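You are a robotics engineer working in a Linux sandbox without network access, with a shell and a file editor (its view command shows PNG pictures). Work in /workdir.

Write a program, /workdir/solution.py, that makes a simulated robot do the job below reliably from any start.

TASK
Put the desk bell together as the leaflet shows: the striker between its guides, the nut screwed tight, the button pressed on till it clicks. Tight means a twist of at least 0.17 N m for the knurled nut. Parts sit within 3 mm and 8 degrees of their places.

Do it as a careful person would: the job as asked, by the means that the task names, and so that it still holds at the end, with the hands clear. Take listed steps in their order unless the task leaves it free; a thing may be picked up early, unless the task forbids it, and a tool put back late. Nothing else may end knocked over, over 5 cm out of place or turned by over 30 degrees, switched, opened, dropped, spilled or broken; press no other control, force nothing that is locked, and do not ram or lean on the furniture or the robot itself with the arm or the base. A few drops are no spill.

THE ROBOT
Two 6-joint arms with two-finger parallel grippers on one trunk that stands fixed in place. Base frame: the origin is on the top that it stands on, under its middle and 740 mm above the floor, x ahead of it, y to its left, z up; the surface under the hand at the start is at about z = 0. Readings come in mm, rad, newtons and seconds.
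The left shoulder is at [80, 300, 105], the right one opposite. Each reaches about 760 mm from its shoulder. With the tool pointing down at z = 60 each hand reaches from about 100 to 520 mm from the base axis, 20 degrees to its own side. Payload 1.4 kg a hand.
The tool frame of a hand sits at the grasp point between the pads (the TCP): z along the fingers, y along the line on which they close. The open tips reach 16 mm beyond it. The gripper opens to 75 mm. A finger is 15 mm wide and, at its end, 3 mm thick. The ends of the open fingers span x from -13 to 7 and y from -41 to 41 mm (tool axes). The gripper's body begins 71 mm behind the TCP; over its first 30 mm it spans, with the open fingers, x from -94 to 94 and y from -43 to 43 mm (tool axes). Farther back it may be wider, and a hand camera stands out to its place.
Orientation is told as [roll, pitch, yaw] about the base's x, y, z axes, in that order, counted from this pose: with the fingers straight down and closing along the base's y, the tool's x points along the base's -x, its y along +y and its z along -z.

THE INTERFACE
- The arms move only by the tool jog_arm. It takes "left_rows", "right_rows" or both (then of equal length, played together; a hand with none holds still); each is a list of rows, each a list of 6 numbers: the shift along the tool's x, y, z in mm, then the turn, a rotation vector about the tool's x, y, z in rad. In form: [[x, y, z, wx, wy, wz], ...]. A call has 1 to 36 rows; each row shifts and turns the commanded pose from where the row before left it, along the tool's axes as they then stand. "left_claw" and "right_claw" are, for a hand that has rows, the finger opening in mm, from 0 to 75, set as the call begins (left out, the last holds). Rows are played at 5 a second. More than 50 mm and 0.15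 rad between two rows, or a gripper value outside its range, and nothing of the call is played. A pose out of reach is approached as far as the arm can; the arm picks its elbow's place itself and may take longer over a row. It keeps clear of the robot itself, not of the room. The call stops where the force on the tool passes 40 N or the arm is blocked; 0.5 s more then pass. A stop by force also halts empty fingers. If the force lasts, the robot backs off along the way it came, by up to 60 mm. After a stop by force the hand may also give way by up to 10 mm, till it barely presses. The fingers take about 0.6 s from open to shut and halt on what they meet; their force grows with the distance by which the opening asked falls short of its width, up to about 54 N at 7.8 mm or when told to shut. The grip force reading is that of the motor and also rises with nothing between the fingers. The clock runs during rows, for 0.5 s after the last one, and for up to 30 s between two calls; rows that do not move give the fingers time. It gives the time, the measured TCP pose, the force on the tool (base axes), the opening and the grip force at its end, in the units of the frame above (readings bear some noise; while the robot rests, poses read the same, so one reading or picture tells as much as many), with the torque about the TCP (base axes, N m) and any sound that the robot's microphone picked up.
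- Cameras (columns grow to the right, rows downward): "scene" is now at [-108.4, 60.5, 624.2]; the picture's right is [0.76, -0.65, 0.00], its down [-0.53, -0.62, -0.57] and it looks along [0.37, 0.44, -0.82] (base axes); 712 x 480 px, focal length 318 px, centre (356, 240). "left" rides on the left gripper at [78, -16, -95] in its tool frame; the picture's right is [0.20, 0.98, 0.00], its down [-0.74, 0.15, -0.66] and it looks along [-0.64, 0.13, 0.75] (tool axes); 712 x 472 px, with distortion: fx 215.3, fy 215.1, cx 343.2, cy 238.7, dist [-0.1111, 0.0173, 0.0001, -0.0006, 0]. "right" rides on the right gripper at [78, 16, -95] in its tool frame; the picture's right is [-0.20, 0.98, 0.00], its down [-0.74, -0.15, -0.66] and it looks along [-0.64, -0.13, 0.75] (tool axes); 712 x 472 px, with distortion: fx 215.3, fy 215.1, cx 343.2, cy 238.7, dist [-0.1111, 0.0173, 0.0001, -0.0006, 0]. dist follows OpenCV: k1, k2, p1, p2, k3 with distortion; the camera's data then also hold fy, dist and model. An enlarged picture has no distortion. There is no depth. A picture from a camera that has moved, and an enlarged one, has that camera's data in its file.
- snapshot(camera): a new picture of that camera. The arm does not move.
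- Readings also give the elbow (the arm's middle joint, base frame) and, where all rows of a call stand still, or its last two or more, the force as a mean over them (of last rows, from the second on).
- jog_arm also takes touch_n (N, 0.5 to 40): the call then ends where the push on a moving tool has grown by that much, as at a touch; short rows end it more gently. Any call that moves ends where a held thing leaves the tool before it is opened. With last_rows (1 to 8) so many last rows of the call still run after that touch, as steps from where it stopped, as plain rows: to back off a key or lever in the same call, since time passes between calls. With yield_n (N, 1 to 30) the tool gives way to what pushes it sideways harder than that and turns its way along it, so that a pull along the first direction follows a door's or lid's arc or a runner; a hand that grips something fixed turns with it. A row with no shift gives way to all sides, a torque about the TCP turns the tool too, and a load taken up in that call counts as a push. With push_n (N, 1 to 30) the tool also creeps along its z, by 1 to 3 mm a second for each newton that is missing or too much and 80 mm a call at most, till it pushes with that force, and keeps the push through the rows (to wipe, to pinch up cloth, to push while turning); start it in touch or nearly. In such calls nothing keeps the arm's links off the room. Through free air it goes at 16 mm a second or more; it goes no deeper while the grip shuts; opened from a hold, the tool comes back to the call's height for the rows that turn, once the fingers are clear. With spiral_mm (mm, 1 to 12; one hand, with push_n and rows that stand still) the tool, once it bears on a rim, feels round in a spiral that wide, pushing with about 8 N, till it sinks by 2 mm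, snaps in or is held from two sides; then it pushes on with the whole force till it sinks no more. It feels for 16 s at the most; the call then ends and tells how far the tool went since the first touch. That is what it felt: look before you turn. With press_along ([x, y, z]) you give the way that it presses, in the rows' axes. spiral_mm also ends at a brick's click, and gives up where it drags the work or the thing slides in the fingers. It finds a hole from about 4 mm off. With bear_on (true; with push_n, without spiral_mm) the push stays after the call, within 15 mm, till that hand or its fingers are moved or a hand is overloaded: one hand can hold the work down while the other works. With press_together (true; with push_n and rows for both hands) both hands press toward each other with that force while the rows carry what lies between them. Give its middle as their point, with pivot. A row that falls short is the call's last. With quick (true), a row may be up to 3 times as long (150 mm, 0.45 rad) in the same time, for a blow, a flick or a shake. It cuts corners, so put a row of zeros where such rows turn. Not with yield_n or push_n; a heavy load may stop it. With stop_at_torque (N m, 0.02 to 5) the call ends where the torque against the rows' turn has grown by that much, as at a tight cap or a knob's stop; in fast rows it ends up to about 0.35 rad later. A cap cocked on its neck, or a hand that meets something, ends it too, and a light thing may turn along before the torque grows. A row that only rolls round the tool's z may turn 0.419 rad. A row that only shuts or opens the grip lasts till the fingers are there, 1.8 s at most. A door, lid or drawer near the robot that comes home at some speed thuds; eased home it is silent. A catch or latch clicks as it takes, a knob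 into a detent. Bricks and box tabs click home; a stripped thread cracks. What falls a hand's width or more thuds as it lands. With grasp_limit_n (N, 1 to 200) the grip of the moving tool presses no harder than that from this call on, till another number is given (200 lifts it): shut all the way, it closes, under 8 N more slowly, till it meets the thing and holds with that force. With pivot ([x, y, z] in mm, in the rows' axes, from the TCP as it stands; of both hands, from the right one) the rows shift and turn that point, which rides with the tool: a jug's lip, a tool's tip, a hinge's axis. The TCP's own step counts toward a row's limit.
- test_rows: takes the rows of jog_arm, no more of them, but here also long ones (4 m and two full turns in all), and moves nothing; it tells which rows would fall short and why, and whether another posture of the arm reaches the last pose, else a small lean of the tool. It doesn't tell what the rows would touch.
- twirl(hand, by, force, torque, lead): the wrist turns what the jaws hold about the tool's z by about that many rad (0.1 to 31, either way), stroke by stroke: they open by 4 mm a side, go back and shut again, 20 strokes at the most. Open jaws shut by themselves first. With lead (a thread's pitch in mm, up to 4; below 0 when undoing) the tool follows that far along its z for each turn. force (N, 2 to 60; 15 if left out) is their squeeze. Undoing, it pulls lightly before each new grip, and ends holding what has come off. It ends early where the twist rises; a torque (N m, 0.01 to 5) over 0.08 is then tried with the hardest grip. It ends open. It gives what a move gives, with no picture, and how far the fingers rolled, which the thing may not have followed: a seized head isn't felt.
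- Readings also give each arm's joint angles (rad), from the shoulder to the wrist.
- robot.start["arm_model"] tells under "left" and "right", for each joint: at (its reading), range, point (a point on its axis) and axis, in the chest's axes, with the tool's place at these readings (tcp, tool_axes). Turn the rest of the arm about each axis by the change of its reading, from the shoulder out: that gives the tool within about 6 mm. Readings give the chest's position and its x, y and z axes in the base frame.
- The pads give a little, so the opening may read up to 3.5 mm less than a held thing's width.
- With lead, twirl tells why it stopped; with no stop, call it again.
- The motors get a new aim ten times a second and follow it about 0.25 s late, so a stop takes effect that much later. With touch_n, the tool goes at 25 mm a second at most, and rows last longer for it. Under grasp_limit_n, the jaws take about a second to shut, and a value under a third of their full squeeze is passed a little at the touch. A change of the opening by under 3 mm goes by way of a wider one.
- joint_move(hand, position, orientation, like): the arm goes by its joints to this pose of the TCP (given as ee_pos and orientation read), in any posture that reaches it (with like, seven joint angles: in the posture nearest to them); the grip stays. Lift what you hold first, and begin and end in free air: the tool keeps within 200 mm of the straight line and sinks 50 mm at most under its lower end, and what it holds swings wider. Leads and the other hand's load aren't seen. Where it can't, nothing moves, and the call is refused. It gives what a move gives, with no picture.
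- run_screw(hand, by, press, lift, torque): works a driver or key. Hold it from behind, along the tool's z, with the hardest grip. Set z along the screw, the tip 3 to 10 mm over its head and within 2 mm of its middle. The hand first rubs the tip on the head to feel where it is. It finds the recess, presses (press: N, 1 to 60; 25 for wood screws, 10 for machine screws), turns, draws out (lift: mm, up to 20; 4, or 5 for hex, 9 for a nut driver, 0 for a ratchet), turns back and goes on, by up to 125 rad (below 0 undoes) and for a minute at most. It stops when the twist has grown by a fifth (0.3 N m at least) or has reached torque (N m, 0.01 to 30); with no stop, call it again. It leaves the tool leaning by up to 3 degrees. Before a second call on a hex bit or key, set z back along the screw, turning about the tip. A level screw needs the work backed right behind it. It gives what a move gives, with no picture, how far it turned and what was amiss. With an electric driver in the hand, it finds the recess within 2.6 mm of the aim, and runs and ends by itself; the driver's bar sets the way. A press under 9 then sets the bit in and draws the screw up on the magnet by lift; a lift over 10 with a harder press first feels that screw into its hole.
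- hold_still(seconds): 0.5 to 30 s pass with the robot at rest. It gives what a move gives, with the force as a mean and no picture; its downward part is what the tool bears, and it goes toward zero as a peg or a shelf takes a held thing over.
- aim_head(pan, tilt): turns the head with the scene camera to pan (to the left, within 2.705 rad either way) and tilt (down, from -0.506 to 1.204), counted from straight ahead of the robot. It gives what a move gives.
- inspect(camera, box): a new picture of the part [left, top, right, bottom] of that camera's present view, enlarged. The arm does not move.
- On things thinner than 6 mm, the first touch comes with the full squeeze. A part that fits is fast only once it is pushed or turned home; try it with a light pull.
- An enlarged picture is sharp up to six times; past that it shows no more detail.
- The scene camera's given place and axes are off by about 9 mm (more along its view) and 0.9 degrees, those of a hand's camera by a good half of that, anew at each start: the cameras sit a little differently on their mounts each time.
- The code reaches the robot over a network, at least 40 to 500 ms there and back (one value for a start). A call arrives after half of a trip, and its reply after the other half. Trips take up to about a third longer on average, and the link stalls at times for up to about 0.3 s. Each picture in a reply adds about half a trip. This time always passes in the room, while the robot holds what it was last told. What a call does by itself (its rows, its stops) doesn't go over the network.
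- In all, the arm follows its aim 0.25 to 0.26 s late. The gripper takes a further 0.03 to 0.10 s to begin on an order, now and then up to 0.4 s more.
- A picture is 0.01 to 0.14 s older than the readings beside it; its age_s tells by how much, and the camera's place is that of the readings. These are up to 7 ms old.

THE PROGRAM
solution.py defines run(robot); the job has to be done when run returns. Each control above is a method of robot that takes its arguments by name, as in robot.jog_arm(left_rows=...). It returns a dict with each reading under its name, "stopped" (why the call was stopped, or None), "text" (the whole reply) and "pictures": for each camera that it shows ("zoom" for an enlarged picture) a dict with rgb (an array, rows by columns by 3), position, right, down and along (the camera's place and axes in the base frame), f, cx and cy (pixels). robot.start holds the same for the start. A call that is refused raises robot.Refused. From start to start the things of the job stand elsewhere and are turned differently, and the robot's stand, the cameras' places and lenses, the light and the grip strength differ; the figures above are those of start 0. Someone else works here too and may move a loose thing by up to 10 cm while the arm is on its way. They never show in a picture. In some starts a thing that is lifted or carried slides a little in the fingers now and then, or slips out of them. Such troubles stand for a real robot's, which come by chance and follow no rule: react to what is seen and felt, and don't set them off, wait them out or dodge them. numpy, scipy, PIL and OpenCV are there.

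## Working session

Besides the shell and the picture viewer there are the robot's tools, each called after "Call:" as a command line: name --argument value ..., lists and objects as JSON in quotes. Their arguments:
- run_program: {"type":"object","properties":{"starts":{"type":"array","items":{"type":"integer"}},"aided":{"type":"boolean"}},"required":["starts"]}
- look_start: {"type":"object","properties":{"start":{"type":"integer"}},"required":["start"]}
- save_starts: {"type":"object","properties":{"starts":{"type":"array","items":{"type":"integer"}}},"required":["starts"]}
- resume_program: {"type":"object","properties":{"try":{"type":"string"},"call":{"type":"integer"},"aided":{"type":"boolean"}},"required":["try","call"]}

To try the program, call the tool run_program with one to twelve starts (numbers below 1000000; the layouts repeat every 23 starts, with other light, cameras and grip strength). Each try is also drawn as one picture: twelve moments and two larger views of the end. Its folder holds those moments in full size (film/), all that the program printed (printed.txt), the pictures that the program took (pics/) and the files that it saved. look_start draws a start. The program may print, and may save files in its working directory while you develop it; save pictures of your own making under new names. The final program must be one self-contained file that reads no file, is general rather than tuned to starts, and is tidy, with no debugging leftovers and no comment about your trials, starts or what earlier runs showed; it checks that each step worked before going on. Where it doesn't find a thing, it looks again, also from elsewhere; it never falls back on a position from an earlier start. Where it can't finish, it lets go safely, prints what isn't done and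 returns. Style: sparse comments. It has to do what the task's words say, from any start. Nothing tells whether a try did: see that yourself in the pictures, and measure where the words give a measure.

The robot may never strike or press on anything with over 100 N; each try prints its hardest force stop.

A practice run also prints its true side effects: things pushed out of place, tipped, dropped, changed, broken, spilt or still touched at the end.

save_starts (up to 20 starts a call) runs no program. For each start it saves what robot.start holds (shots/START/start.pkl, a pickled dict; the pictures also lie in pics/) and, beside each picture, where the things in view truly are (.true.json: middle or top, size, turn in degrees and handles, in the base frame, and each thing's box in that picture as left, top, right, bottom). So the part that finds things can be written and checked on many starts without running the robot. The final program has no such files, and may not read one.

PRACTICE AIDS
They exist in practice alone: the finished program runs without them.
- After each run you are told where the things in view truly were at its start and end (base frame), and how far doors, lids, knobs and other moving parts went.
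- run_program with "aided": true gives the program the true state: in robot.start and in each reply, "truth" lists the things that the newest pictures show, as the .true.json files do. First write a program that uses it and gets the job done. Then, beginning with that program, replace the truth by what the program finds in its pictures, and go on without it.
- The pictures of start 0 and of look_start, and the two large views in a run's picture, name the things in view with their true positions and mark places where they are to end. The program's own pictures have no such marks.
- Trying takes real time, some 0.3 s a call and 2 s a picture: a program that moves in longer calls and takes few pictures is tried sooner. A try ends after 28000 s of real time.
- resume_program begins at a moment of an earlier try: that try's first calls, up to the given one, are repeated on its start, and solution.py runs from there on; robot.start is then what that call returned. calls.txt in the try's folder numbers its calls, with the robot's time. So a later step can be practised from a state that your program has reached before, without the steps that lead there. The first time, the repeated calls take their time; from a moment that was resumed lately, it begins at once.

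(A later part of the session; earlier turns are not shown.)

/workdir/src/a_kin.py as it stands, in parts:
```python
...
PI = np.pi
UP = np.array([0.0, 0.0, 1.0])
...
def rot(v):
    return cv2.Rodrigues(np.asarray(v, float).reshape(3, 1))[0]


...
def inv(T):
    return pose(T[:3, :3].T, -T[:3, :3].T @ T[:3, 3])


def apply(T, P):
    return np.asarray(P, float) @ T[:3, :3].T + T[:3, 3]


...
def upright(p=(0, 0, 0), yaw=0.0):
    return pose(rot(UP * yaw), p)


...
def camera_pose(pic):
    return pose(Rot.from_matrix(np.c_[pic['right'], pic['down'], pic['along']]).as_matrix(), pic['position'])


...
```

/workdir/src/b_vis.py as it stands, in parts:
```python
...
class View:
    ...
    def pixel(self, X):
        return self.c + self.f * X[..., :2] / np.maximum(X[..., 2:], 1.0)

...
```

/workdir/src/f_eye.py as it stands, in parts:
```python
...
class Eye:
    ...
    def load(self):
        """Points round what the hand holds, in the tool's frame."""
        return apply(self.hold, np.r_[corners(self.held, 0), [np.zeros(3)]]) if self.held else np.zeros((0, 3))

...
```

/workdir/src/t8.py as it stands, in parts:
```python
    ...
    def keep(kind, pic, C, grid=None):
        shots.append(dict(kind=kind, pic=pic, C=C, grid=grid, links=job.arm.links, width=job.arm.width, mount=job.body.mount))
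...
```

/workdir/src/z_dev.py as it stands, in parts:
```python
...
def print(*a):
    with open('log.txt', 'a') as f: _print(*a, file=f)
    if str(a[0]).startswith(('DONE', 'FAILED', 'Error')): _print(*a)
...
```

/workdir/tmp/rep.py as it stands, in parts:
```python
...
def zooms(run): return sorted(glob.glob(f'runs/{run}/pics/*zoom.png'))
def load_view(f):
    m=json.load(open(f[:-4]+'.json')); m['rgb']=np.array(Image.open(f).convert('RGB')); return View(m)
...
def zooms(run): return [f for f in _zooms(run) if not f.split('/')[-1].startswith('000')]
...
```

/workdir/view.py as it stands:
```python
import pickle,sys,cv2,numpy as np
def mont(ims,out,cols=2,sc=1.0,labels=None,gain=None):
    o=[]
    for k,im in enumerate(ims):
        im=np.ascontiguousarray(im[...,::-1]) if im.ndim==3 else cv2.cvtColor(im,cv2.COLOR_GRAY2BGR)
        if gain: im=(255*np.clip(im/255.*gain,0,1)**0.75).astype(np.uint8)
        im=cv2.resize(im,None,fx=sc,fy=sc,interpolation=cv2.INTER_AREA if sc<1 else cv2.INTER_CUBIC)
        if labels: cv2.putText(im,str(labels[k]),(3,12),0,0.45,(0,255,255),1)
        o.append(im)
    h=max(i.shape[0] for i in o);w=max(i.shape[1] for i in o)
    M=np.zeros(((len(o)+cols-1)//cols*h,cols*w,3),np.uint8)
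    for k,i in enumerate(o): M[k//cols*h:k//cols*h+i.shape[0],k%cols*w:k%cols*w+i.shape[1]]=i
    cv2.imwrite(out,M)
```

Call:
run_program --starts '[400,401,403,404,405,406,407,408]' --aided true

```text
start 400: the program ran to its end; ended at 183 s after 106 calls; force stops 0; side effects: none; picture: runs/064_start400/film.png
truly, at the start (base frame, mm): bell foot middle [200.0, 138.0, 28.0], turned 132.0 degrees; bell spacer middle [318.0, 335.0, 11.0], turned -152.0 degrees; fibre washer middle [384.0, 278.0, 16.0], turned -132.0 degrees; bell gong middle [287.0, 236.0, 14.0], turned -117.0 degrees; bell plunger middle [450.0, 352.0, 36.0], turned -132.0 degrees; knurled nut middle [147.0, 216.0, 5.0], turned -34.0 degrees; bell button middle [107.0, 28.0, 6.0], turned 168.0 degrees; bell parts board middle [417.0, 315.0, 13.0], turned -132.0 degrees; bell leaflet middle [368.0, -33.0, 133.0], turned -138.0 degrees
truly, at the end (base frame, mm): bell foot middle [200.0, 138.0, 28.0], turned 132.0 degrees; bell striker middle [171.0, 347.0, 8.0], turned 3.0 degrees; bell spacer middle [318.0, 335.0, 11.0], turned -152.0 degrees; fibre washer middle [386.0, 279.0, 16.0], turned -132.0 degrees; bell gong middle [287.0, 236.0, 14.0], turned -117.0 degrees; bell plunger middle [240.0, 271.0, 4.0], turned -135.0 degrees; knurled nut middle [147.0, 216.0, 5.0], turned -34.0 degrees; bell button middle [107.0, 28.0, 6.0], turned 168.0 degrees; bell parts board middle [419.0, 316.0, 13.0], turned -133.0 degrees; bell leaflet middle [368.0, -33.0, 133.0], turned -138.0 degrees
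FAILED the plunger is out of reach

start 401: the program ran to its end; ended at 285 s after 232 calls; force stops 0; side effects: none; picture: runs/064_start401/film.png
truly, at the start (base frame, mm): bell foot middle [235.0, 174.0, 28.0], turned -118.0 degrees; bell striker middle [172.0, 316.0, 8.0], turned -123.0 degrees; bell spacer middle [140.0, 221.0, 11.0], turned 76.0 degrees; fibre washer middle [412.0, 274.0, 16.0], turned -108.0 degrees; bell gong middle [170.0, 70.0, 14.0], turned -14.0 degrees; bell plunger middle [442.0, 368.0, 36.0], turned -108.0 degrees; knurled nut middle [80.0, 136.0, 5.0], turned 11.0 degrees; bell button middle [23.0, 166.0, 6.0], turned -121.0 degrees; bell parts board middle [427.0, 321.0, 13.0], turned -108.0 degrees; bell leaflet middle [445.0, 30.0, 133.0], turned -123.0 degrees
truly, at the end (base frame, mm): bell foot middle [289.0, 144.0, 28.0], turned -116.0 degrees; bell striker middle [172.0, 316.0, 8.0], turned -123.0 degrees; bell spacer middle [140.0, 221.0, 11.0], turned 76.0 degrees; fibre washer middle [412.0, 274.0, 16.0], turned -108.0 degrees; bell gong middle [170.0, 70.0, 14.0], turned -14.0 degrees; bell plunger middle [289.0, 144.0, 48.0], turned 160.0 degrees; knurled nut middle [80.0, 136.0, 5.0], turned 11.0 degrees; bell button middle [289.0, 144.0, 75.0], turned 92.0 degrees; bell leaflet middle [445.0, 30.0, 133.0], turned -123.0 degrees; bell parts board middle [428.0, 322.0, 13.0], turned -108.0 degrees
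DONE

start 403: the program ran to its end; ended at 657 s after 546 calls; force stops 0; side effects: none; picture: runs/064_start403/film.png
truly, at the start (base frame, mm): bell foot middle [285.0, 145.0, 28.0], turned 62.0 degrees; bell striker middle [249.0, 495.0, 8.0], turned 167.0 degrees; bell spacer middle [583.0, 450.0, 11.0], turned 129.0 degrees; fibre washer middle [384.0, 399.0, 16.0], turned -129.0 degrees; bell gong middle [259.0, 322.0, 14.0], turned 5.0 degrees; bell plunger middle [447.0, 476.0, 36.0], turned -129.0 degrees; knurled nut middle [151.0, 196.0, 5.0], turned -159.0 degrees; bell button middle [101.0, 123.0, 6.0], turned 105.0 degrees; bell parts board middle [416.0, 438.0, 13.0], turned -129.0 degrees; bell leaflet middle [485.0, 40.0, 133.0], turned -139.0 degrees
truly, at the end (base frame, mm): bell foot middle [285.0, 145.0, 28.0], turned 62.0 degrees; bell striker middle [249.0, 495.0, 8.0], turned 167.0 degrees; bell spacer middle [583.0, 450.0, 11.0], turned 129.0 degrees; fibre washer middle [385.0, 399.0, 16.0], turned -130.0 degrees; bell gong middle [259.0, 322.0, 14.0], turned 5.0 degrees; bell plunger middle [282.0, 151.0, 42.0], turned 45.0 degrees; knurled nut middle [151.0, 196.0, 5.0], turned -159.0 degrees; bell button middle [101.0, 123.0, 6.0], turned 105.0 degrees; bell leaflet middle [485.0, 40.0, 133.0], turned -139.0 degrees
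FAILED out of real time

start 404: the program ran to its end; ended at 482 s after 542 calls; force stops 0; side effects: none; picture: runs/064_start404/film.png
truly, at the start (base frame, mm): bell foot middle [229.0, 451.0, 28.0], turned 60.0 degrees; bell striker middle [348.0, 485.0, 8.0], turned -7.0 degrees; bell spacer middle [418.0, 269.0, 11.0], turned -23.0 degrees; fibre washer middle [445.0, 533.0, 16.0], turned -103.0 degrees; bell gong middle [372.0, 354.0, 14.0], turned -14.0 degrees; bell plunger middle [468.0, 630.0, 36.0], turned -103.0 degrees; knurled nut middle [229.0, 332.0, 5.0], turned 110.0 degrees; bell button middle [190.0, 258.0, 6.0], turned 109.0 degrees; bell parts board middle [456.0, 582.0, 13.0], turned -103.0 degrees
truly, at the end (base frame, mm): bell foot middle [229.0, 451.0, 28.0], turned 60.0 degrees; bell striker middle [348.0, 485.0, 8.0], turned -7.0 degrees; bell spacer middle [418.0, 269.0, 11.0], turned -23.0 degrees; fibre washer middle [444.0, 535.0, 16.0], turned -98.0 degrees; bell gong middle [372.0, 354.0, 14.0], turned -14.0 degrees; bell plunger middle [470.0, 536.0, 12.0], turned -178.0 degrees; knurled nut middle [229.0, 332.0, 5.0], turned 110.0 degrees; bell button middle [190.0, 258.0, 6.0], turned 109.0 degrees
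FAILED out of real time

start 405: the program ran to its end; ended at 402 s after 275 calls; force stops 0; side effects: none; picture: runs/064_start405/film.png
truly, at the start (base frame, mm): bell foot middle [112.0, 118.0, 28.0], turned -159.0 degrees; bell striker middle [1.0, 240.0, 8.0], turned 149.0 degrees; bell spacer middle [103.0, 468.0, 11.0], turned 17.0 degrees; fibre washer middle [244.0, 266.0, 16.0], turned -74.0 degrees; bell gong middle [224.0, 23.0, 14.0], turned 39.0 degrees; bell plunger middle [217.0, 362.0, 36.0], turned -74.0 degrees; knurled nut middle [143.0, 23.0, 5.0], turned 119.0 degrees; bell button middle [101.0, -37.0, 6.0], turned 113.0 degrees; bell leaflet middle [436.0, 237.0, 133.0], turned -101.0 degrees; bell parts board middle [230.0, 315.0, 13.0], turned -74.0 degrees; printer hood middle [215.0, -550.0, 40.0], turned -90.0 degrees; ribbon cassette middle [95.0, -540.0, 14.0], turned -90.0 degrees
truly, at the end (base frame, mm): bell foot middle [198.0, 127.0, 28.0], turned -156.0 degrees; bell striker middle [1.0, 240.0, 8.0], turned 149.0 degrees; fibre washer middle [245.0, 271.0, 16.0], turned -75.0 degrees; bell gong middle [224.0, 23.0, 14.0], turned 39.0 degrees; bell plunger middle [189.0, 61.0, 4.0], turned 12.0 degrees; knurled nut middle [143.0, 23.0, 5.0], turned 119.0 degrees; bell button middle [101.0, -37.0, 6.0], turned 113.0 degrees; bell parts board middle [233.0, 320.0, 13.0], turned -75.0 degrees; bell leaflet middle [436.0, 237.0, 133.0], turned -101.0 degrees; printer hood middle [215.0, -550.0, 40.0], turned -90.0 degrees
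FAILED the plunger is out of reach

start 406: the program ran to its end; ended at 409 s after 343 calls; force stops 0; side effects: none; picture: runs/064_start406/film.png
truly, at the start (base frame, mm): bell foot middle [343.0, 260.0, 28.0], turned -42.0 degrees; bell striker middle [214.0, 327.0, 8.0], turned -77.0 degrees; bell spacer middle [321.0, 358.0, 11.0], turned 49.0 degrees; fibre washer middle [444.0, 340.0, 16.0], turned -118.0 degrees; bell gong middle [170.0, 142.0, 14.0], turned 120.0 degrees; bell plunger middle [492.0, 428.0, 36.0], turned -118.0 degrees; knurled nut middle [226.0, 255.0, 5.0], turned -114.0 degrees; bell button middle [70.0, 99.0, 6.0], turned 84.0 degrees; bell parts board middle [468.0, 384.0, 13.0], turned -118.0 degrees; bell leaflet middle [547.0, 172.0, 133.0], turned -131.0 degrees
truly, at the end (base frame, mm): bell foot middle [343.0, 260.0, 28.0], turned -42.0 degrees; bell striker middle [214.0, 327.0, 8.0], turned -77.0 degrees; bell spacer middle [321.0, 358.0, 11.0], turned 49.0 degrees; fibre washer middle [446.0, 341.0, 16.0], turned -120.0 degrees; bell gong middle [170.0, 142.0, 14.0], turned 120.0 degrees; bell plunger middle [342.0, 253.0, 42.0], turned -62.0 degrees; knurled nut middle [226.0, 255.0, 5.0], turned -114.0 degrees; bell button middle [70.0, 99.0, 6.0], turned 84.0 degrees; bell parts board middle [471.0, 384.0, 13.0], turned -120.0 degrees; bell leaflet middle [547.0, 172.0, 133.0], turned -131.0 degrees
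FAILED the plunger is out of reach

start 407: the program ran to its end; ended at 644 s after 531 calls; force stops 0; side effects: none; picture: runs/064_start407/film.png
truly, at the start (base frame, mm): bell foot middle [423.0, 288.0, 28.0], turned 134.0 degrees; bell striker middle [326.0, 339.0, 8.0], turned -80.0 degrees; bell spacer middle [410.0, 406.0, 11.0], turned 54.0 degrees; fibre washer middle [523.0, 378.0, 16.0], turned -121.0 degrees; bell gong middle [281.0, 100.0, 14.0], turned -28.0 degrees; knurled nut middle [258.0, 337.0, 5.0], turned 150.0 degrees; bell button middle [120.0, 234.0, 6.0], turned 64.0 degrees; bell parts board middle [548.0, 420.0, 13.0], turned -121.0 degrees; bell leaflet middle [524.0, 91.0, 133.0], turned -127.0 degrees
truly, at the end (base frame, mm): bell foot middle [423.0, 288.0, 28.0], turned 134.0 degrees; bell striker middle [326.0, 339.0, 8.0], turned -80.0 degrees; bell spacer middle [410.0, 406.0, 11.0], turned 54.0 degrees; fibre washer middle [523.0, 377.0, 16.0], turned -122.0 degrees; bell gong middle [281.0, 100.0, 14.0], turned -28.0 degrees; bell plunger middle [504.0, 417.0, 7.0], turned -47.0 degrees; knurled nut middle [258.0, 337.0, 5.0], turned 150.0 degrees; bell button middle [120.0, 234.0, 6.0], turned 64.0 degrees
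FAILED the plunger is not to be made out

start 408: the program ran to its end; ended at 336 s after 224 calls; force stops 0; side effects: none; picture: runs/064_start408/film.png
truly, at the start (base frame, mm): bell foot middle [363.0, 373.0, 28.0], turned 7.0 degrees; bell striker middle [251.0, 495.0, 8.0], turned -136.0 degrees; bell spacer middle [320.0, 581.0, 11.0], turned 171.0 degrees; fibre washer middle [456.0, 446.0, 16.0], turned -152.0 degrees; bell gong middle [298.0, 224.0, 14.0], turned 15.0 degrees; bell plunger middle [544.0, 493.0, 36.0], turned -152.0 degrees; knurled nut middle [257.0, 400.0, 5.0], turned -118.0 degrees; bell button middle [278.0, 316.0, 6.0], turned -167.0 degrees; bell parts board middle [500.0, 470.0, 13.0], turned -152.0 degrees
truly, at the end (base frame, mm): bell foot middle [363.0, 373.0, 28.0], turned 7.0 degrees; bell striker middle [251.0, 495.0, 8.0], turned -136.0 degrees; bell spacer middle [320.0, 581.0, 11.0], turned 171.0 degrees; fibre washer middle [456.0, 447.0, 16.0], turned -152.0 degrees; bell gong middle [298.0, 224.0, 14.0], turned 15.0 degrees; bell plunger middle [363.0, 373.0, 48.0], turned 145.0 degrees; knurled nut middle [257.0, 400.0, 5.0], turned -118.0 degrees; bell button middle [364.0, 373.0, 75.0], turned 51.0 degrees; bell parts board middle [500.0, 470.0, 13.0], turned -152.0 degrees; bell leaflet middle [577.0, 122.0, 133.0], turned -137.0 degrees
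DONE
```

```bash
cd /workdir; for d in runs/064_*; do echo "== $d"; grep -E "PLAN|DROP|TRUTH|AGAIN|lost|identify|found.*[0-9] 0\.|grip |SOUND|TEXT|FAILED|DONE|Error" $d/log.txt | grep -v "found scene \(foot\|striker\|spacer\|washer\|gong\|nut\) " | cut -c1-190; done
```

```text
== runs/064_start400
PLAN {'plunger': ['air'], 'button': ['head']}
  99.1 grip plunger 0.120 9.000 False [-0.15  0.57  1.32  1.14  1.58  0.04]
DROP plunger air [270.43 302.08  80.1 ]
 125.1 SOUND/STOP jog_arm thud None
TRUTH bell plunger [240.0, 271.0, 4.0] [9.0, 9.0, 55.0] -135.0
 129.2 AGAIN dropped
 129.2 lost plunger 0.000 [248.55 276.17 126.12]
 147.1 found left plunger0 0.5097039 [387.99 253.62  -0.  ] -44.098
 174.2 identify [('plunger0', np.float32(0.32))]
FAILED the plunger is out of reach
== runs/064_start401
PLAN {'plunger': ['air'], 'button': ['head']}
  48.8 AGAIN the foot is not where it was
  87.5 grip plunger 0.120 9.000 False [-0.18  0.59  1.27  1.16  1.57  0.02]
DROP plunger air [310.52 304.55  79.66]
TRUTH bell plunger [296.0, 363.0, 4.0] [9.0, 9.0, 55.0] 77.0
 112.8 AGAIN dropped
 112.8 lost plunger 0.000 [284.98 279.74 130.52]
 119.9 found left plunger0 0.44860277 [325.55 357.79   0.  ] -26.762
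 136.5 identify [('plunger0', np.float32(0.9)), ('plunger0', np.float32(0.49))]
 138.2 grip plunger0 0.500 9.000 False [-0.39 -0.27  2.52  0.46  1.3  -0.53]
 187.8 grip button -0.300 16 True [ 1.52  0.08  2.3   1.08  1.4  -0.11]
DROP button head [328.98 285.03  97.82]
TRUTH bell button [323.0, 283.0, 6.0] [16.0, 16.0, 12.0] 38.0
 219.1 AGAIN dropped
 219.1 lost button 0.000 [312.78 272.01 106.65]
 224.6 found left button1 0.953 [338.96 285.71   0.  ] 0.000
 242.5 identify [('button', 0.79), ('button1', 0.79), ('button', 0.84), ('button1', 0.45), ('button', 0.8), ('button1', 0.75)]
 244.2 grip button 0 16 False [0.04 0.28 1.94 0.92 1.57 0.04]
 274.1 SOUND/STOP jog_arm snap None
DONE
== runs/064_start403
PLAN {'plunger': ['post'], 'button': ['air']}
  84.7 grip plunger 0.120 9.000 False [-0.43  0.73  1.04  1.25  1.57 -0.04]
DROP plunger post [298.34 149.26  60.67]
TRUTH bell plunger [246.0, 99.0, 4.0] [9.0, 9.0, 55.0] 43.0
 114.8 AGAIN dropped
 114.8 lost plunger 0.000 [298.79 150.62 117.81]
 149.9 AGAIN the plunger does not sit right
 160.7 found left plunger0 0.65369385 [271.67  89.85  -0.  ] -49.007
 179.9 identify [('plunger0', np.float32(0.53)), ('plunger0', np.float32(0.76)), ('plunger0', np.float32(0.47))]
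 182.0 grip plunger0 0 9.000 False [ 0.8   0.35  1.85  0.94  1.57 -0.08]
 217.9 AGAIN the plunger has to be gripped anew
 221.6 grip plunger0 -0.420 9.000 False [-0.14  0.55  1.7   1.16  1.25  0.85]
 319.6 AGAIN the plunger does not sit right
 331.5 found left plunger0 0.5208337 [528.3  267.12   0.  ] -11.095
 350.4 identify []
 350.4 AGAIN the plunger is not to be made out
 355.4 found left plunger0 0.4149021 [737.95 292.84   0.  ] -10.095
 373.8 identify []
 373.8 AGAIN the plunger is not to be made out
 394.7 found scene plunger0 0.6676012 [179.49 798.91  -0.  ] 82.210
 425.6 identify []
 425.6 AGAIN the plunger is not to be made out
 462.7 found scene plunger0 0.5845121 [176.62 754.19  -0.  ] -95.858
 492.6 identify []
 492.6 AGAIN the plunger is not to be made out
 533.4 found scene plunger0 0.5482009 [307.03 -57.58  -0.  ] 137.168
 566.4 identify []
 566.4 AGAIN the plunger is not to be made out
 619.6 found scene plunger0 0.53402805 [309.12 -60.47  -0.  ] 137.481
 652.3 identify []
 652.3 AGAIN the plunger is not to be made out
FAILED out of real time
== runs/064_start404
PLAN {'plunger': ['board'], 'button': ['flat']}
  77.8 grip plunger 0.380 9.000 False [-0.69  0.82  0.9   1.04  1.61  0.09]
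DROP plunger board [442.97 570.38  81.07]
TRUTH bell plunger [470.0, 536.0, 12.0] [9.0, 9.0, 55.0] -178.0
 103.2 AGAIN dropped
 103.2 lost plunger 0.000 [443.97 530.03 119.44]
 154.9 found scene plunger0 0.4771915 [455.99   9.81  -0.  ] 134.162
 154.9 identify []
 154.9 AGAIN the plunger is not to be made out
 177.4 found scene plunger0 0.50757354 [458.29   7.26  -0.  ] 134.021
 177.4 identify []
 177.4 AGAIN the plunger is not to be made out
 199.1 found scene plunger0 0.82775426 [181.51 800.57  -0.  ] 77.553
 230.1 identify []
 230.1 AGAIN the plunger is not to be made out
 267.2 found scene plunger0 0.49903274 [458.45   6.89  -0.  ] 134.075
 267.2 identify []
 267.2 AGAIN the plunger is not to be made out
 289.1 found scene plunger0 0.5073104 [454.21   7.79  -0.  ] 138.505
 289.1 identify []
 289.1 AGAIN the plunger is not to be made out
 310.8 found scene plunger0 0.5012054 [458.29   7.01  -0.  ] 134.173
 310.8 identify []
 310.8 AGAIN the plunger is not to be made out
 332.3 found scene plunger0 0.48931617 [455.53  10.27  -0.  ] 134.137
 332.3 identify []
 332.3 AGAIN the plunger is not to be made out
 352.9 found scene plunger0 0.4883037 [455.84   9.94  -0.  ] 134.218
 352.9 identify []
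 352.9 AGAIN the plunger is not to be made out
 373.8 found scene plunger0 0.48620683 [454.4   11.49  -0.  ] 133.903
 373.8 identify []
 373.8 AGAIN the plunger is not to be made out
 395.1 found scene plunger0 0.636856 [341.38 788.33  -0.  ] 60.655
 426.1 identify []
 426.1 AGAIN the plunger is not to be made out
 466.8 found scene plunger0 0.48056927 [458.16   7.22  -0.  ] 134.107
 466.8 identify []
 466.8 AGAIN the plunger is not to be made out
FAILED out of real time
== runs/064_start405
PLAN {'plunger': ['post'], 'button': ['air']}
  58.9 AGAIN the foot is not where it was
 120.7 grip plunger 0 9.000 False [-0.42 -0.23  2.27  1.11  1.57 -0.03]
DROP plunger post [189.97 124.09  60.98]
TRUTH bell plunger [189.0, 61.0, 4.0] [9.0, 9.0, 55.0] 8.0
 156.3 AGAIN dropped
 156.3 lost plunger 0.000 [191.02 124.71 117.7 ]
 196.2 AGAIN the plunger does not sit right
 209.2 found left plunger0 0.46693647 [254.32 247.74   0.  ] 14.172
 230.7 identify [('plunger0', np.float32(0.37))]
 230.7 AGAIN the plunger is not where it was
 246.3 found left plunger0 0.48387596 [256.67 247.37   0.  ] 7.541
 268.4 identify []
 268.4 AGAIN the plunger is not to be made out
 282.7 found left plunger0 0.44487473 [279.8  244.65   0.  ] 70.103
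 305.0 identify [('plunger0', np.float32(0.35))]
 307.4 grip plunger0 0.380 9.000 False [ 0.43 -0.48  2.62  0.7   1.8   0.63]
 332.7 AGAIN the fingers missed the plunger
 335.3 grip plunger0 0.380 9.000 False [ 0.46 -0.5   2.62  0.73  1.83  0.71]
 339.5 AGAIN the plunger is not where it was
 349.7 found left plunger0 0.47605395 [178.38  81.94   0.  ] 95.542
 371.6 identify [('plunger0', np.float32(0.4)), ('plunger0', np.float32(0.48))]
 374.2 grip plunger0 0.500 9.000 False [ 0.99 -0.26  2.52  0.43  1.34 -0.44]
 396.3 AGAIN the fingers missed the plunger
FAILED the plunger is out of reach
== runs/064_start406
PLAN {'plunger': ['post'], 'button': ['flat']}
  73.5 grip plunger 0.120 9.000 False [-0.31  0.76  1.    1.26  1.58  0.09]
DROP plunger post [328.65 256.22  60.49]
TRUTH bell plunger [342.0, 253.0, 42.0] [9.0, 9.0, 55.0] -62.0
 101.0 AGAIN dropped
 101.0 lost plunger 0.000 [328.03 253.57 119.27]
 134.3 AGAIN the plunger does not sit right
 162.8 found left plunger0 0.48470503 [434.1  312.77   0.  ] -30.577
 182.7 identify []
 182.7 AGAIN the plunger is not to be made out
 194.0 found left plunger0 0.4996515 [448.92 476.14   0.  ] 69.285
 212.5 identify []
 212.5 AGAIN the plunger is not to be made out
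 217.2 found left plunger0 0.45171303 [585.9  555.33   0.  ] -130.097
 235.0 identify [('plunger0', np.float32(0.38))]
 235.0 AGAIN the plunger is not where it was
 246.4 found left plunger0 0.4796031 [569.38 531.06   0.  ] 109.744
 266.0 identify [('plunger0', np.float32(0.39))]
 266.0 AGAIN the plunger is not where it was
 277.8 found left plunger0 0.5216719 [481.74 461.84   0.  ] 150.478
 297.7 identify []
 297.7 AGAIN the plunger is not to be made out
 319.0 found left plunger0 0.43048412 [479.78 486.46  -0.  ] -38.928
 339.1 identify [('plunger0', np.float32(0.33))]
 339.1 AGAIN the plunger is not where it was
 351.2 found left plunger0 0.44703102 [535.04 476.69   0.  ] -71.189
 371.2 identify []
 371.2 AGAIN the plunger is not to be made out
 382.5 found left plunger0 0.5046869 [516.79 427.84   0.  ] 59.950
 402.2 identify [('plunger0', np.float32(0.38)), ('plunger0', np.float32(0.39))]
FAILED the plunger is out of reach
== runs/064_start407
PLAN {'plunger': ['board'], 'button': ['head']}
  85.5 grip plunger 0.380 9.000 False [-0.31  0.88  0.79  1.09  1.6   0.07]
DROP plunger board [529.55 408.69  82.44]
TRUTH bell plunger [504.0, 417.0, 7.0] [9.0, 9.0, 55.0] -47.0
 108.1 AGAIN dropped
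 108.1 lost plunger 0.000 [520.16 405.85 140.16]
 119.9 found left plunger0 0.64340925 [525.56 588.81   0.  ] 108.564
 140.8 identify [('plunger0', np.float32(0.36))]
 140.8 AGAIN the plunger is not where it was
 154.8 found left plunger0 0.4782386 [479.31 753.28   0.  ] 133.976
 176.4 identify [('plunger0', np.float32(0.35))]
 176.4 AGAIN the plunger is not where it was
 188.5 found left plunger0 0.51719284 [447.33 705.57   0.  ] 140.677
 209.4 identify [('plunger0', np.float32(0.51))]
 209.4 AGAIN the plunger is not where it was
 222.4 found left plunger0 0.46488327 [465.91 647.61   0.  ] 119.788
 243.8 identify [('plunger0', np.float32(0.45))]
 243.8 AGAIN the plunger is not where it was
 257.0 found left plunger0 0.50724304 [505.85 565.14   0.  ] -60.998
 279.1 identify [('plunger0', np.float32(0.41))]
 279.1 AGAIN the plunger is not where it was
 292.9 found left plunger0 0.5124628 [490.89 712.04   0.  ] 124.395
 313.8 identify []
 313.8 AGAIN the plunger is not to be made out
 324.5 found left plunger0 0.4893809 [504.99 659.55   0.  ] -42.212
 345.3 identify [('plunger0', np.float32(0.43))]
 345.3 AGAIN the plunger is not where it was
 357.9 found left plunger0 0.5182119 [497.5  600.07  -0.  ] -53.902
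 380.0 identify [('plunger0', np.float32(0.39))]
 380.0 AGAIN the plunger is not where it was
 393.4 found left plunger0 0.486044 [528.77 555.81   0.  ] -58.443
 415.1 identify [('plunger0', np.float32(0.32))]
 415.1 AGAIN the plunger is not where it was
 466.8 found scene plunger0 0.5185081 [120.99 552.12  -0.  ] 72.146
 497.3 identify []
 497.3 AGAIN the plunger is not to be made out
 520.5 found left plunger0 0.5242868 [283.52 582.13   0.  ] 22.363
 540.5 identify [('plunger0', np.float32(0.38))]
 540.5 AGAIN the plunger is not where it was
 546.5 found left plunger0 0.58441496 [387.31 749.65   0.  ] 71.069
 565.8 identify []
 565.8 AGAIN the plunger is not to be made out
 608.6 found scene plunger0 0.4407643 [151.7  689.22  -0.  ] -103.118
 638.6 identify []
 638.6 AGAIN the plunger is not to be made out
FAILED the plunger is not to be made out
== runs/064_start408
PLAN {'plunger': ['flat'], 'button': ['flat']}
  85.7 grip plunger 0.380 9.000 False [-0.39  0.83  0.88  1.04  1.57 -0.  ]
DROP plunger flat [330.09 304.11  79.43]
TRUTH bell plunger [305.0, 319.0, 4.0] [9.0, 9.0, 55.0] 20.0
 115.5 AGAIN dropped
 115.5 lost plunger 0.000 [321.89 309.37 136.47]
 121.2 found left plunger0 0.6293964 [290.84 336.25   0.  ] 123.460
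 144.4 identify [('plunger0', np.float32(0.56)), ('plunger0', np.float32(0.44)), ('plunger0', np.float32(0.52))]
 147.2 grip plunger0 0.500 9.000 False [-0.35 -0.15  2.41  0.74  1.09 -1.27]
 220.1 grip button 0 16 False [-0.04  0.03  2.24  0.88  1.57 -0.24]
DROP button flat [287.19 448.95  80.17]
TRUTH bell button [291.0, 442.0, 6.0] [16.0, 16.0, 12.0] 157.0
 246.6 AGAIN dropped
 246.6 lost button 0.000 [287.32 447.19  97.75]
 253.8 found left button1 0.764 [285.38 447.53  -0.  ] 0.000
 278.9 identify [('button', 0.76), ('button1', 0.8), ('button', 0.83), ('button1', 0.81), ('button', 0.84), ('button1', 0.82)]
 281.6 grip button 0 16 False [-0.58  0.25  1.99  0.91  1.57  0.01]
 322.7 SOUND/STOP jog_arm snap None
DONE
```

```bash
cd /workdir && cat > tmp/p5.py <<'EOF'
from rep import *
from view import mont
import re
ims=[];labs=[]
for st in (400,401,403,404,405,406,407,408):
    run='064_start%d'%st; log=open(f'runs/{run}/log.txt').read()
    p=np.array(eval(re.search(r'TRUTH bell plunger (\[.*?\])',log).group(1)))
    allp=sorted(glob.glob(f'runs/{run}/pics/*.png')); 
    scenes=[i for i,f in enumerate(allp) if 'scene' in f]
    # first scene snapshot after the drop: by time
    t=float(re.search(r'([\d.]+) AGAIN dropped',log).group(1))
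    L=pickle.load(open(f'runs/{run}/fits.pkl','rb')); last=max(e['n'] for e in L if e['held']=='plunger' and e['n'] is not None and e['id']<40)
    out=[]
    for i,f in enumerate(zooms(run)):
        if i<=last or i>last+70: continue
        m=json.load(open(f[:-4]+'.json')); C=camera_pose(m); X=apply(inv(C),p); u=np.array([m['cx'],m['cy']])+m['f']*X[:2]/X[2]
        s=m['f']/X[2]
        if X[2]>0 and 20<u[0]<690 and 20<u[1]<450: out.append((s,i,f,u))
    out.sort(key=lambda c:-c[0])
    for s,i,f,u in (out+out+out+out)[:8:2] if out else []:
        im=np.array(Image.open(f).convert('RGB')); k=380/(130*s)
        ims.append(cv2.warpAffine(im,np.array([[k,0,190-k*u[0]],[0,k,190-k*u[1]]]),(380,380),flags=cv2.INTER_CUBIC)); labs.append('%d #%d %.1f'%(st,i,s))
    print(st,last,len(out))
mont([cv2.resize(i,(250,250),interpolation=cv2.INTER_AREA) for i in ims],'tmp/ov.png',8,1,labs)
EOF
./py tmp/p5.py
```

```text
400 31 8
401 63 2
403 36 43
404 36 32
405 48 26
406 33 30
407 35 12
408 55 15
```

View /workdir/tmp/ov.png

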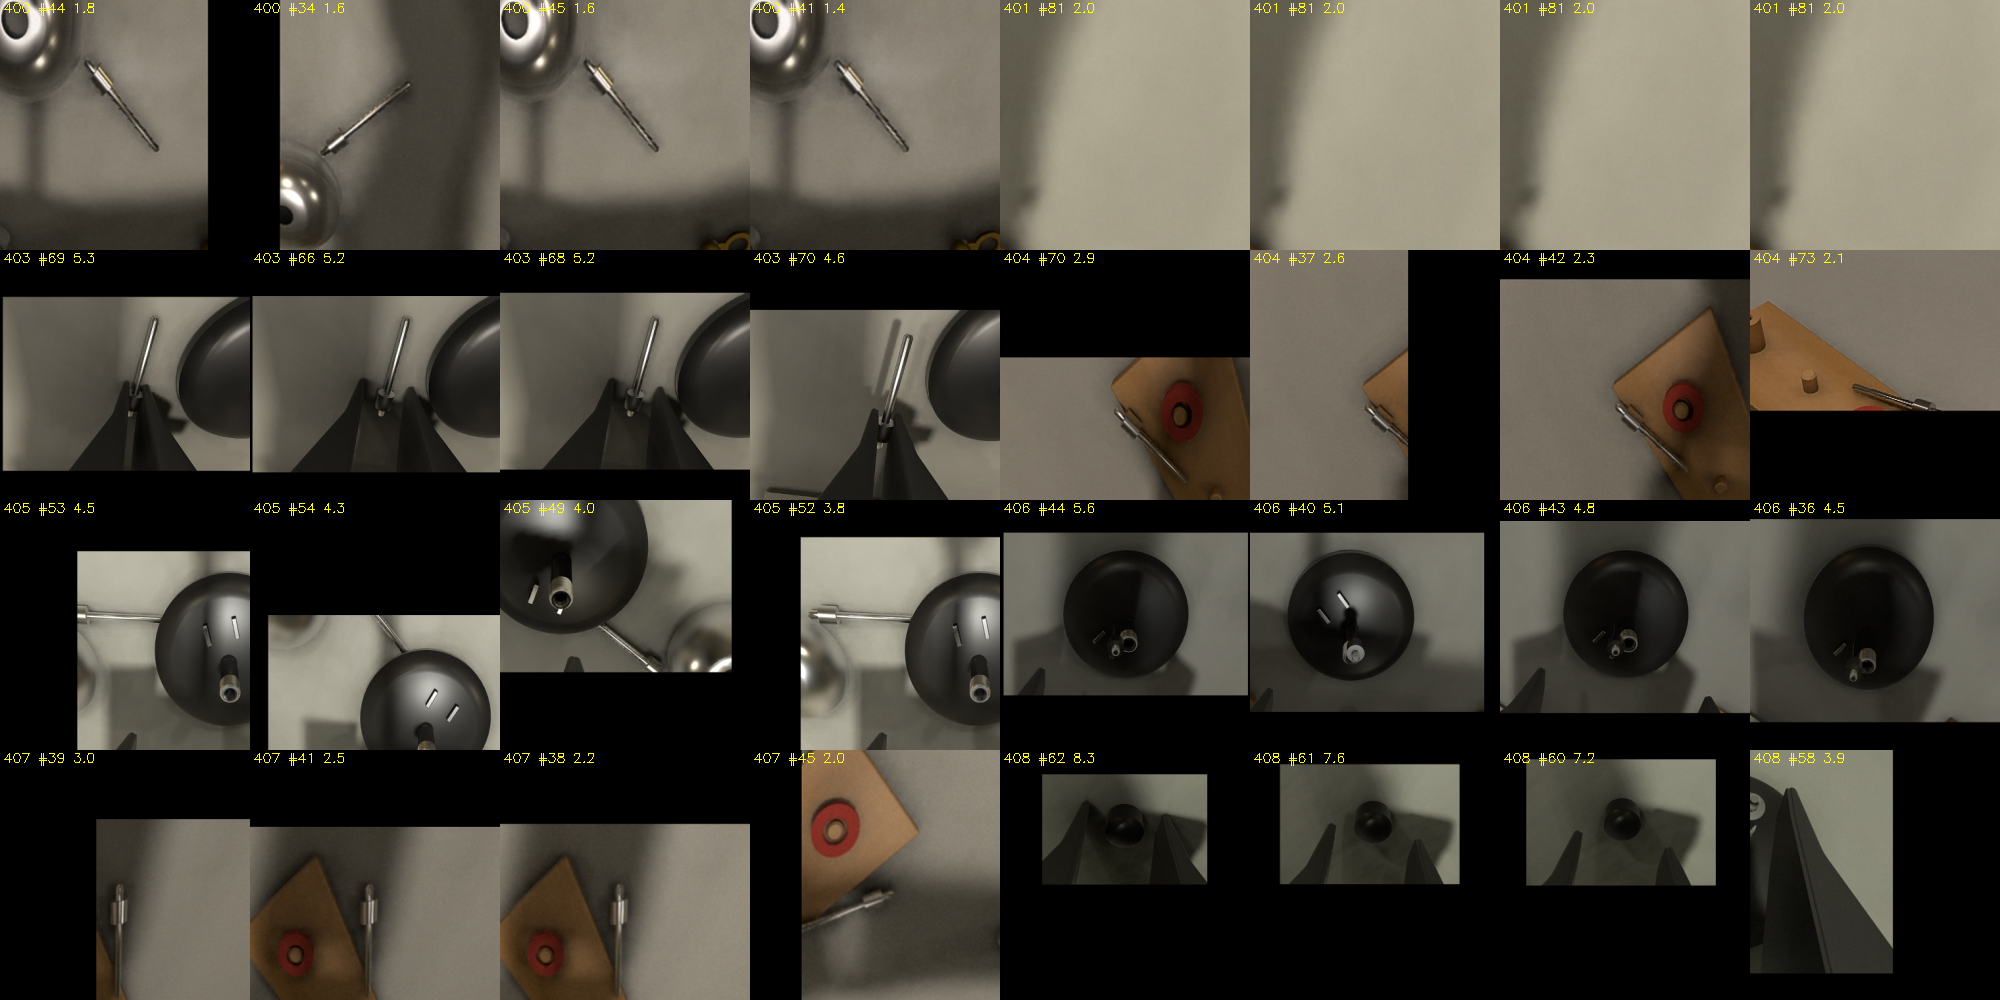

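```bash
cd /workdir && cat > tmp/p6.py <<'EOF'
# builds rectified patches of all pictures after a plunger drop
from rep import *
import re
from multiprocessing import Pool
RUNS={}
for st in (400,401,403,404,405,407,408):
    run='064_start%d'%st; log=open(f'runs/{run}/log.txt').read()
    RUNS[run]=np.array(eval(re.search(r'TRUTH bell plunger (\[.*?\])',log).group(1)))
RUNS['063_start410']=np.array([295.,381,4])
out=[]
for run,p in RUNS.items():
    L=pickle.load(open(f'runs/{run}/fits.pkl','rb'))
    held=[e for e in L if e['held']=='plunger' and e['n'] is not None]
    rods=[e for e in L if e['tag']=='rod']
    first=max(e['n'] for e in held if e['id']<rods[0]['id'])
    end=min([e['n'] for e in L if e['held']=='plunger0' and e['n'] is not None]+[first+90])
    print(run,first,end,len(zooms(run)), [e['n'] for e in rods][:5])
    out+=[(run,i,p) for i in range(first+1,min(end-3,len(zooms(run))))]
pickle.dump(out,open('tmp/p6.pkl','wb')); print(len(out))
EOF
./py tmp/p6.py; ls runs/063_start410/pics | head -12;  ls runs/063_start410/pics | grep -c zoom; sed -n 1,5p runs/063_start410/calls.txt
```

```text
064_start400 31 121 51 [40, 41, 44, 47]
064_start401 41 58 96 [44, 47, 48, 49, 50]
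064_start403 36 69 297 [53, 56, 58, 59, 60]
064_start404 36 126 368 [46, 49, 56, 75, 76]
064_start405 48 138 131 [66, 68, 71, 75, 83]
064_start407 35 125 329 [46, 49, 51, 64, 66]
064_start408 30 50 89 [33, 36, 37, 39, 40]
063_start410 5 24 47 [7, 11, 14, 15, 16]
346
498_zoom.json
498_zoom.png
502_zoom.json
502_zoom.png
505_zoom.json
505_zoom.png
508_zoom.json
508_zoom.png
511_zoom.json
511_zoom.png
513_zoom.json
513_zoom.png
94
1 1.4 s aim_head
2 1.8 s snapshot
3 7.6 s jog_arm
4 8.7 s joint_move
5 11.4 s jog_arm
```

```bash
cd /workdir && cat > tmp/p7.py <<'EOF'
from rep import *
from multiprocessing import Pool
def mean(image, length, width, x, y):
    return np.roll(cv2.blur(image, (length, width)), (-y, -x), (0, 1))
def one(a):
    run,i,truth=a; f=zooms(run)[i]; m=json.load(open(f[:-4]+'.json')); C=camera_pose(m); v=load_view(f)
    g=np.array([(x,y,0.) for x in range(-100,750,10) for y in range(-150,850,10)]); X=apply(inv(C),g); u=v.pixel(X)
    d=np.linalg.norm(X,axis=1); far=1200 if C[2,3]>500 else 400
    ok=(X[:,2]>0.5*d)&(u>0).all(1)&(u<v.size).all(1)&(d<far)
    pts=g[ok]
    if not len(pts): return []
    mid=(pts.min(0)+pts.max(0))/2; n=int(np.linalg.norm(pts-mid,axis=1).max())+40
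    x,y=np.meshgrid(*[np.arange(-n,n+1)]*2); P=np.dstack([x,y,0*x+3])+mid
    X=apply(inv(C),P); u=np.float32(v.pixel(X)); cov=((u<0)|(u>v.size-1)).any(2)
    allowed=~cov&(np.linalg.norm(X,axis=2)<far)
    L=cv2.remap(v.img[...,0],u,None,cv2.INTER_LINEAR,borderMode=cv2.BORDER_REPLICATE)
    ground=cv2.medianBlur(np.uint8(np.clip(L*14,0,255)),19)/np.float32(14)
    marks=np.maximum(abs(L-ground)-0.1,0); maps=np.float32(np.dstack([np.maximum(marks/(marks+0.3),cov),allowed]))
    c=[]
    for a in np.arange(45)*PI/45:
        mk,wh=cv2.split(cv2.warpAffine(maps,cv2.getRotationMatrix2D((n,n),np.degrees(a),1),L.shape))
        wide=cv2.dilate(mk,np.ones((5,1)))
        S=np.minimum(mean(wide,25,1,-14,0),mean(wide,25,1,14,0))-0.35*(mean(wide,15,1,-41,0)+mean(wide,15,1,41,0))-0.7*(mean(mk,55,5,0,-12)+mean(mk,55,5,0,12))
        S*=wh
        for _ in range(2):
            yy,xx=np.unravel_index(S.argmax(),S.shape); c.append((S[yy,xx],mid+rot(a*UP)@[xx-n,yy-n,0],a)); cv2.circle(S,(int(xx),int(yy)),25,0,-1)
    c.sort(key=lambda k:-k[0]); keep=[]
    for k in c:
        if k[0]>0.15 and all(np.linalg.norm(k[1]-o[1])>25 for o in keep) and len(keep)<5: keep.append(k)
    out=[]
    for s,p,a in keep:
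        gx,gy=np.meshgrid(np.arange(-50,50.1,0.5),np.arange(-20,20.1,0.5)); Q=apply(inv(C)@upright(p,a),np.dstack([gx,gy,0*gx+3]))
        u=np.float32(v.pixel(Q))
        out.append(dict(run=run,i=i,s=s,p=p,a=a,d=np.linalg.norm((p-truth)[:2]),res=v.f/Q[40,100,2],rgb=cv2.remap(v.rgb,u,None,cv2.INTER_LINEAR),img=cv2.remap(v.img,u,None,cv2.INTER_LINEAR,borderMode=cv2.BORDER_REPLICATE),C=C))
    return out
if __name__=='__main__':
    jobs=pickle.load(open('tmp/p6.pkl','rb'))
    jobs+=[('061_start410',i,np.array([468.,413,4])) for i in range(136,220)]
    L=pickle.load(open('runs/059_start303/fits.pkl','rb')); n=[e['n'] for e in L if e['id']>=48 and e['n'] is not None]
    jobs+=[('059_start303',i,np.array([213.,533,4])) for i in range(min(n)-6,max(n)+5)]
    with Pool(2) as p: R=[r for rs in p.map(one,jobs,chunksize=4) for r in rs]
    pickle.dump(R,open('tmp/p7.pkl','wb')); print(len(R))
    near=sorted([r for r in R if r['d']<32],key=lambda r:(r['run'],-r['s'])); print(len(near))
    from view import mont
    mont([r['rgb'] for r in near[:150]],'tmp/ov.png',10,1,['%d %s %.2f'%(k,r['run'][-3:],r['s']) for k,r in enumerate(near[:150])])
EOF
time ./py tmp/p7.py
```

```text
2112
203
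real	1m6.672s
user	2m8.770s
sys	0m1.860s
```

View /workdir/tmp/ov.png

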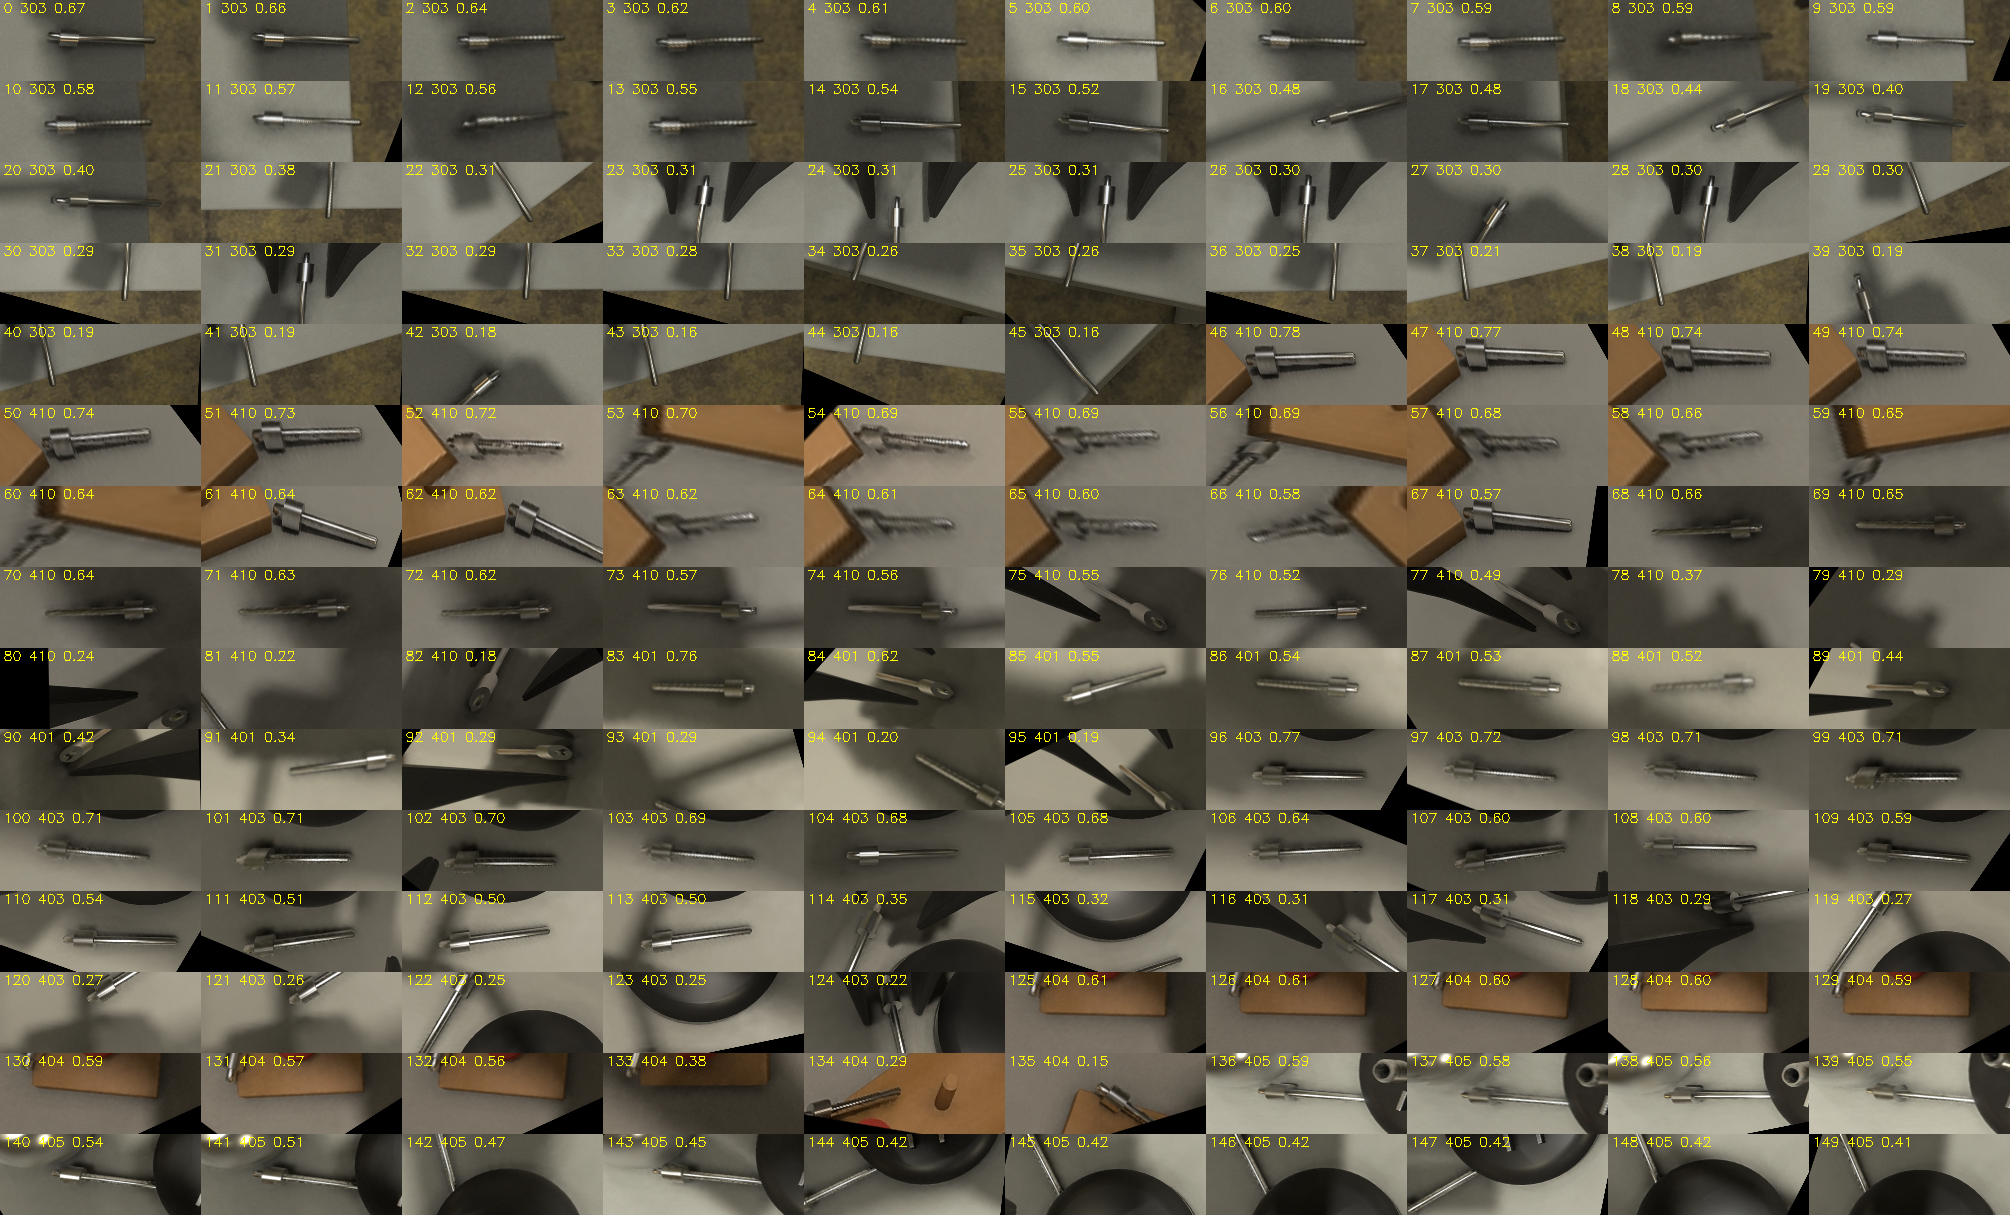

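```bash
cd /workdir && cat > tmp/p8.py <<'EOF'
from rep import *
from view import mont
from multiprocessing import Pool
R=pickle.load(open('tmp/p7.pkl','rb'))
def mean(image, length, width, x, y):
    return np.roll(cv2.blur(image, (length, width)), (-y, -x), (0, 1))
def one(r):
    L0=np.log(cv2.GaussianBlur(r['img'][...,0],(0,0),0.5)+0.5); L0=cv2.resize(L0[:80,:200],None,fx=0.5,fy=0.5,interpolation=cv2.INTER_AREA); best=(-9,)
    for a in np.arange(-12,13,3):
        L=cv2.warpAffine(L0,cv2.getRotationMatrix2D((50,20),float(a),1),(100,40),borderMode=cv2.BORDER_REPLICATE)
        ridge=np.maximum(cv2.morphologyEx(L,cv2.MORPH_TOPHAT,np.ones((5,1)))-0.01,0); ridge=ridge/(ridge+0.06)
        dark=np.maximum(cv2.morphologyEx(L,cv2.MORPH_BLACKHAT,np.ones((5,1)))-0.01,0); dark=dark/(dark+0.06)
        g=abs(cv2.Sobel(L,-1,0,1,scale=1/8)); g=g/(g+0.04)
        gx=abs(cv2.Sobel(L,-1,1,0,scale=1/8)); gx=gx/(gx+0.04)
        r3=cv2.dilate(ridge,np.ones((2,1))); g3=cv2.dilate(g,np.ones((3,1))); gx3=cv2.dilate(gx,np.ones((1,3)))
        for s in (1,-1):
            stem=np.minimum(mean(r3,17,1,-17*s,0),mean(r3,17,1,1*s,0))
            beyond=np.maximum(mean(r3,11,1,-38*s,0),mean(r3,11,1,38*s,0)*0.5)
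            collar=(mean(g3,7,1,17*s,5)+mean(g3,7,1,17*s,-5))/2
            ends=(mean(gx3,1,9,12*s,0)+mean(gx3,1,9,22*s,0))/2
            side=(mean(g,31,3,-8*s,8)+mean(g,31,3,-8*s,-8))/2
            S=stem+0.4*collar+0.4*ends-0.5*beyond-0.7*side
            W=S[12:29,38:63]; y,x=np.unravel_index(W.argmax(),W.shape); i=(y+12,x+38)
            if S[i]>best[0]: best=(S[i],s,stem[i],collar[i],ends[i],beyond[i],side[i],x+38,y+12,a)
    return best
if __name__=='__main__':
    with Pool(2) as p: B=p.map(one,R,chunksize=20)
    order=np.argsort([-b[0] for b in B])
    ims=[];labs=[]
    for k in order[:200]:
        r,b=R[k],B[k]; im=r['rgb'].copy(); 
        if b[1]<0: im=im[::-1,::-1].copy()
        ims.append(im); labs.append('%s %.2f %s'%(r['run'][-3:],b[0],'T'*int(r['d']<32)))
    mont(ims,'tmp/ov.png',10,1,labs)
    pickle.dump(B,open('tmp/p8.pkl','wb'))
EOF
time ./py tmp/p8.py
```

```text
real	0m4.765s
user	0m8.008s
sys	0m0.801s
```

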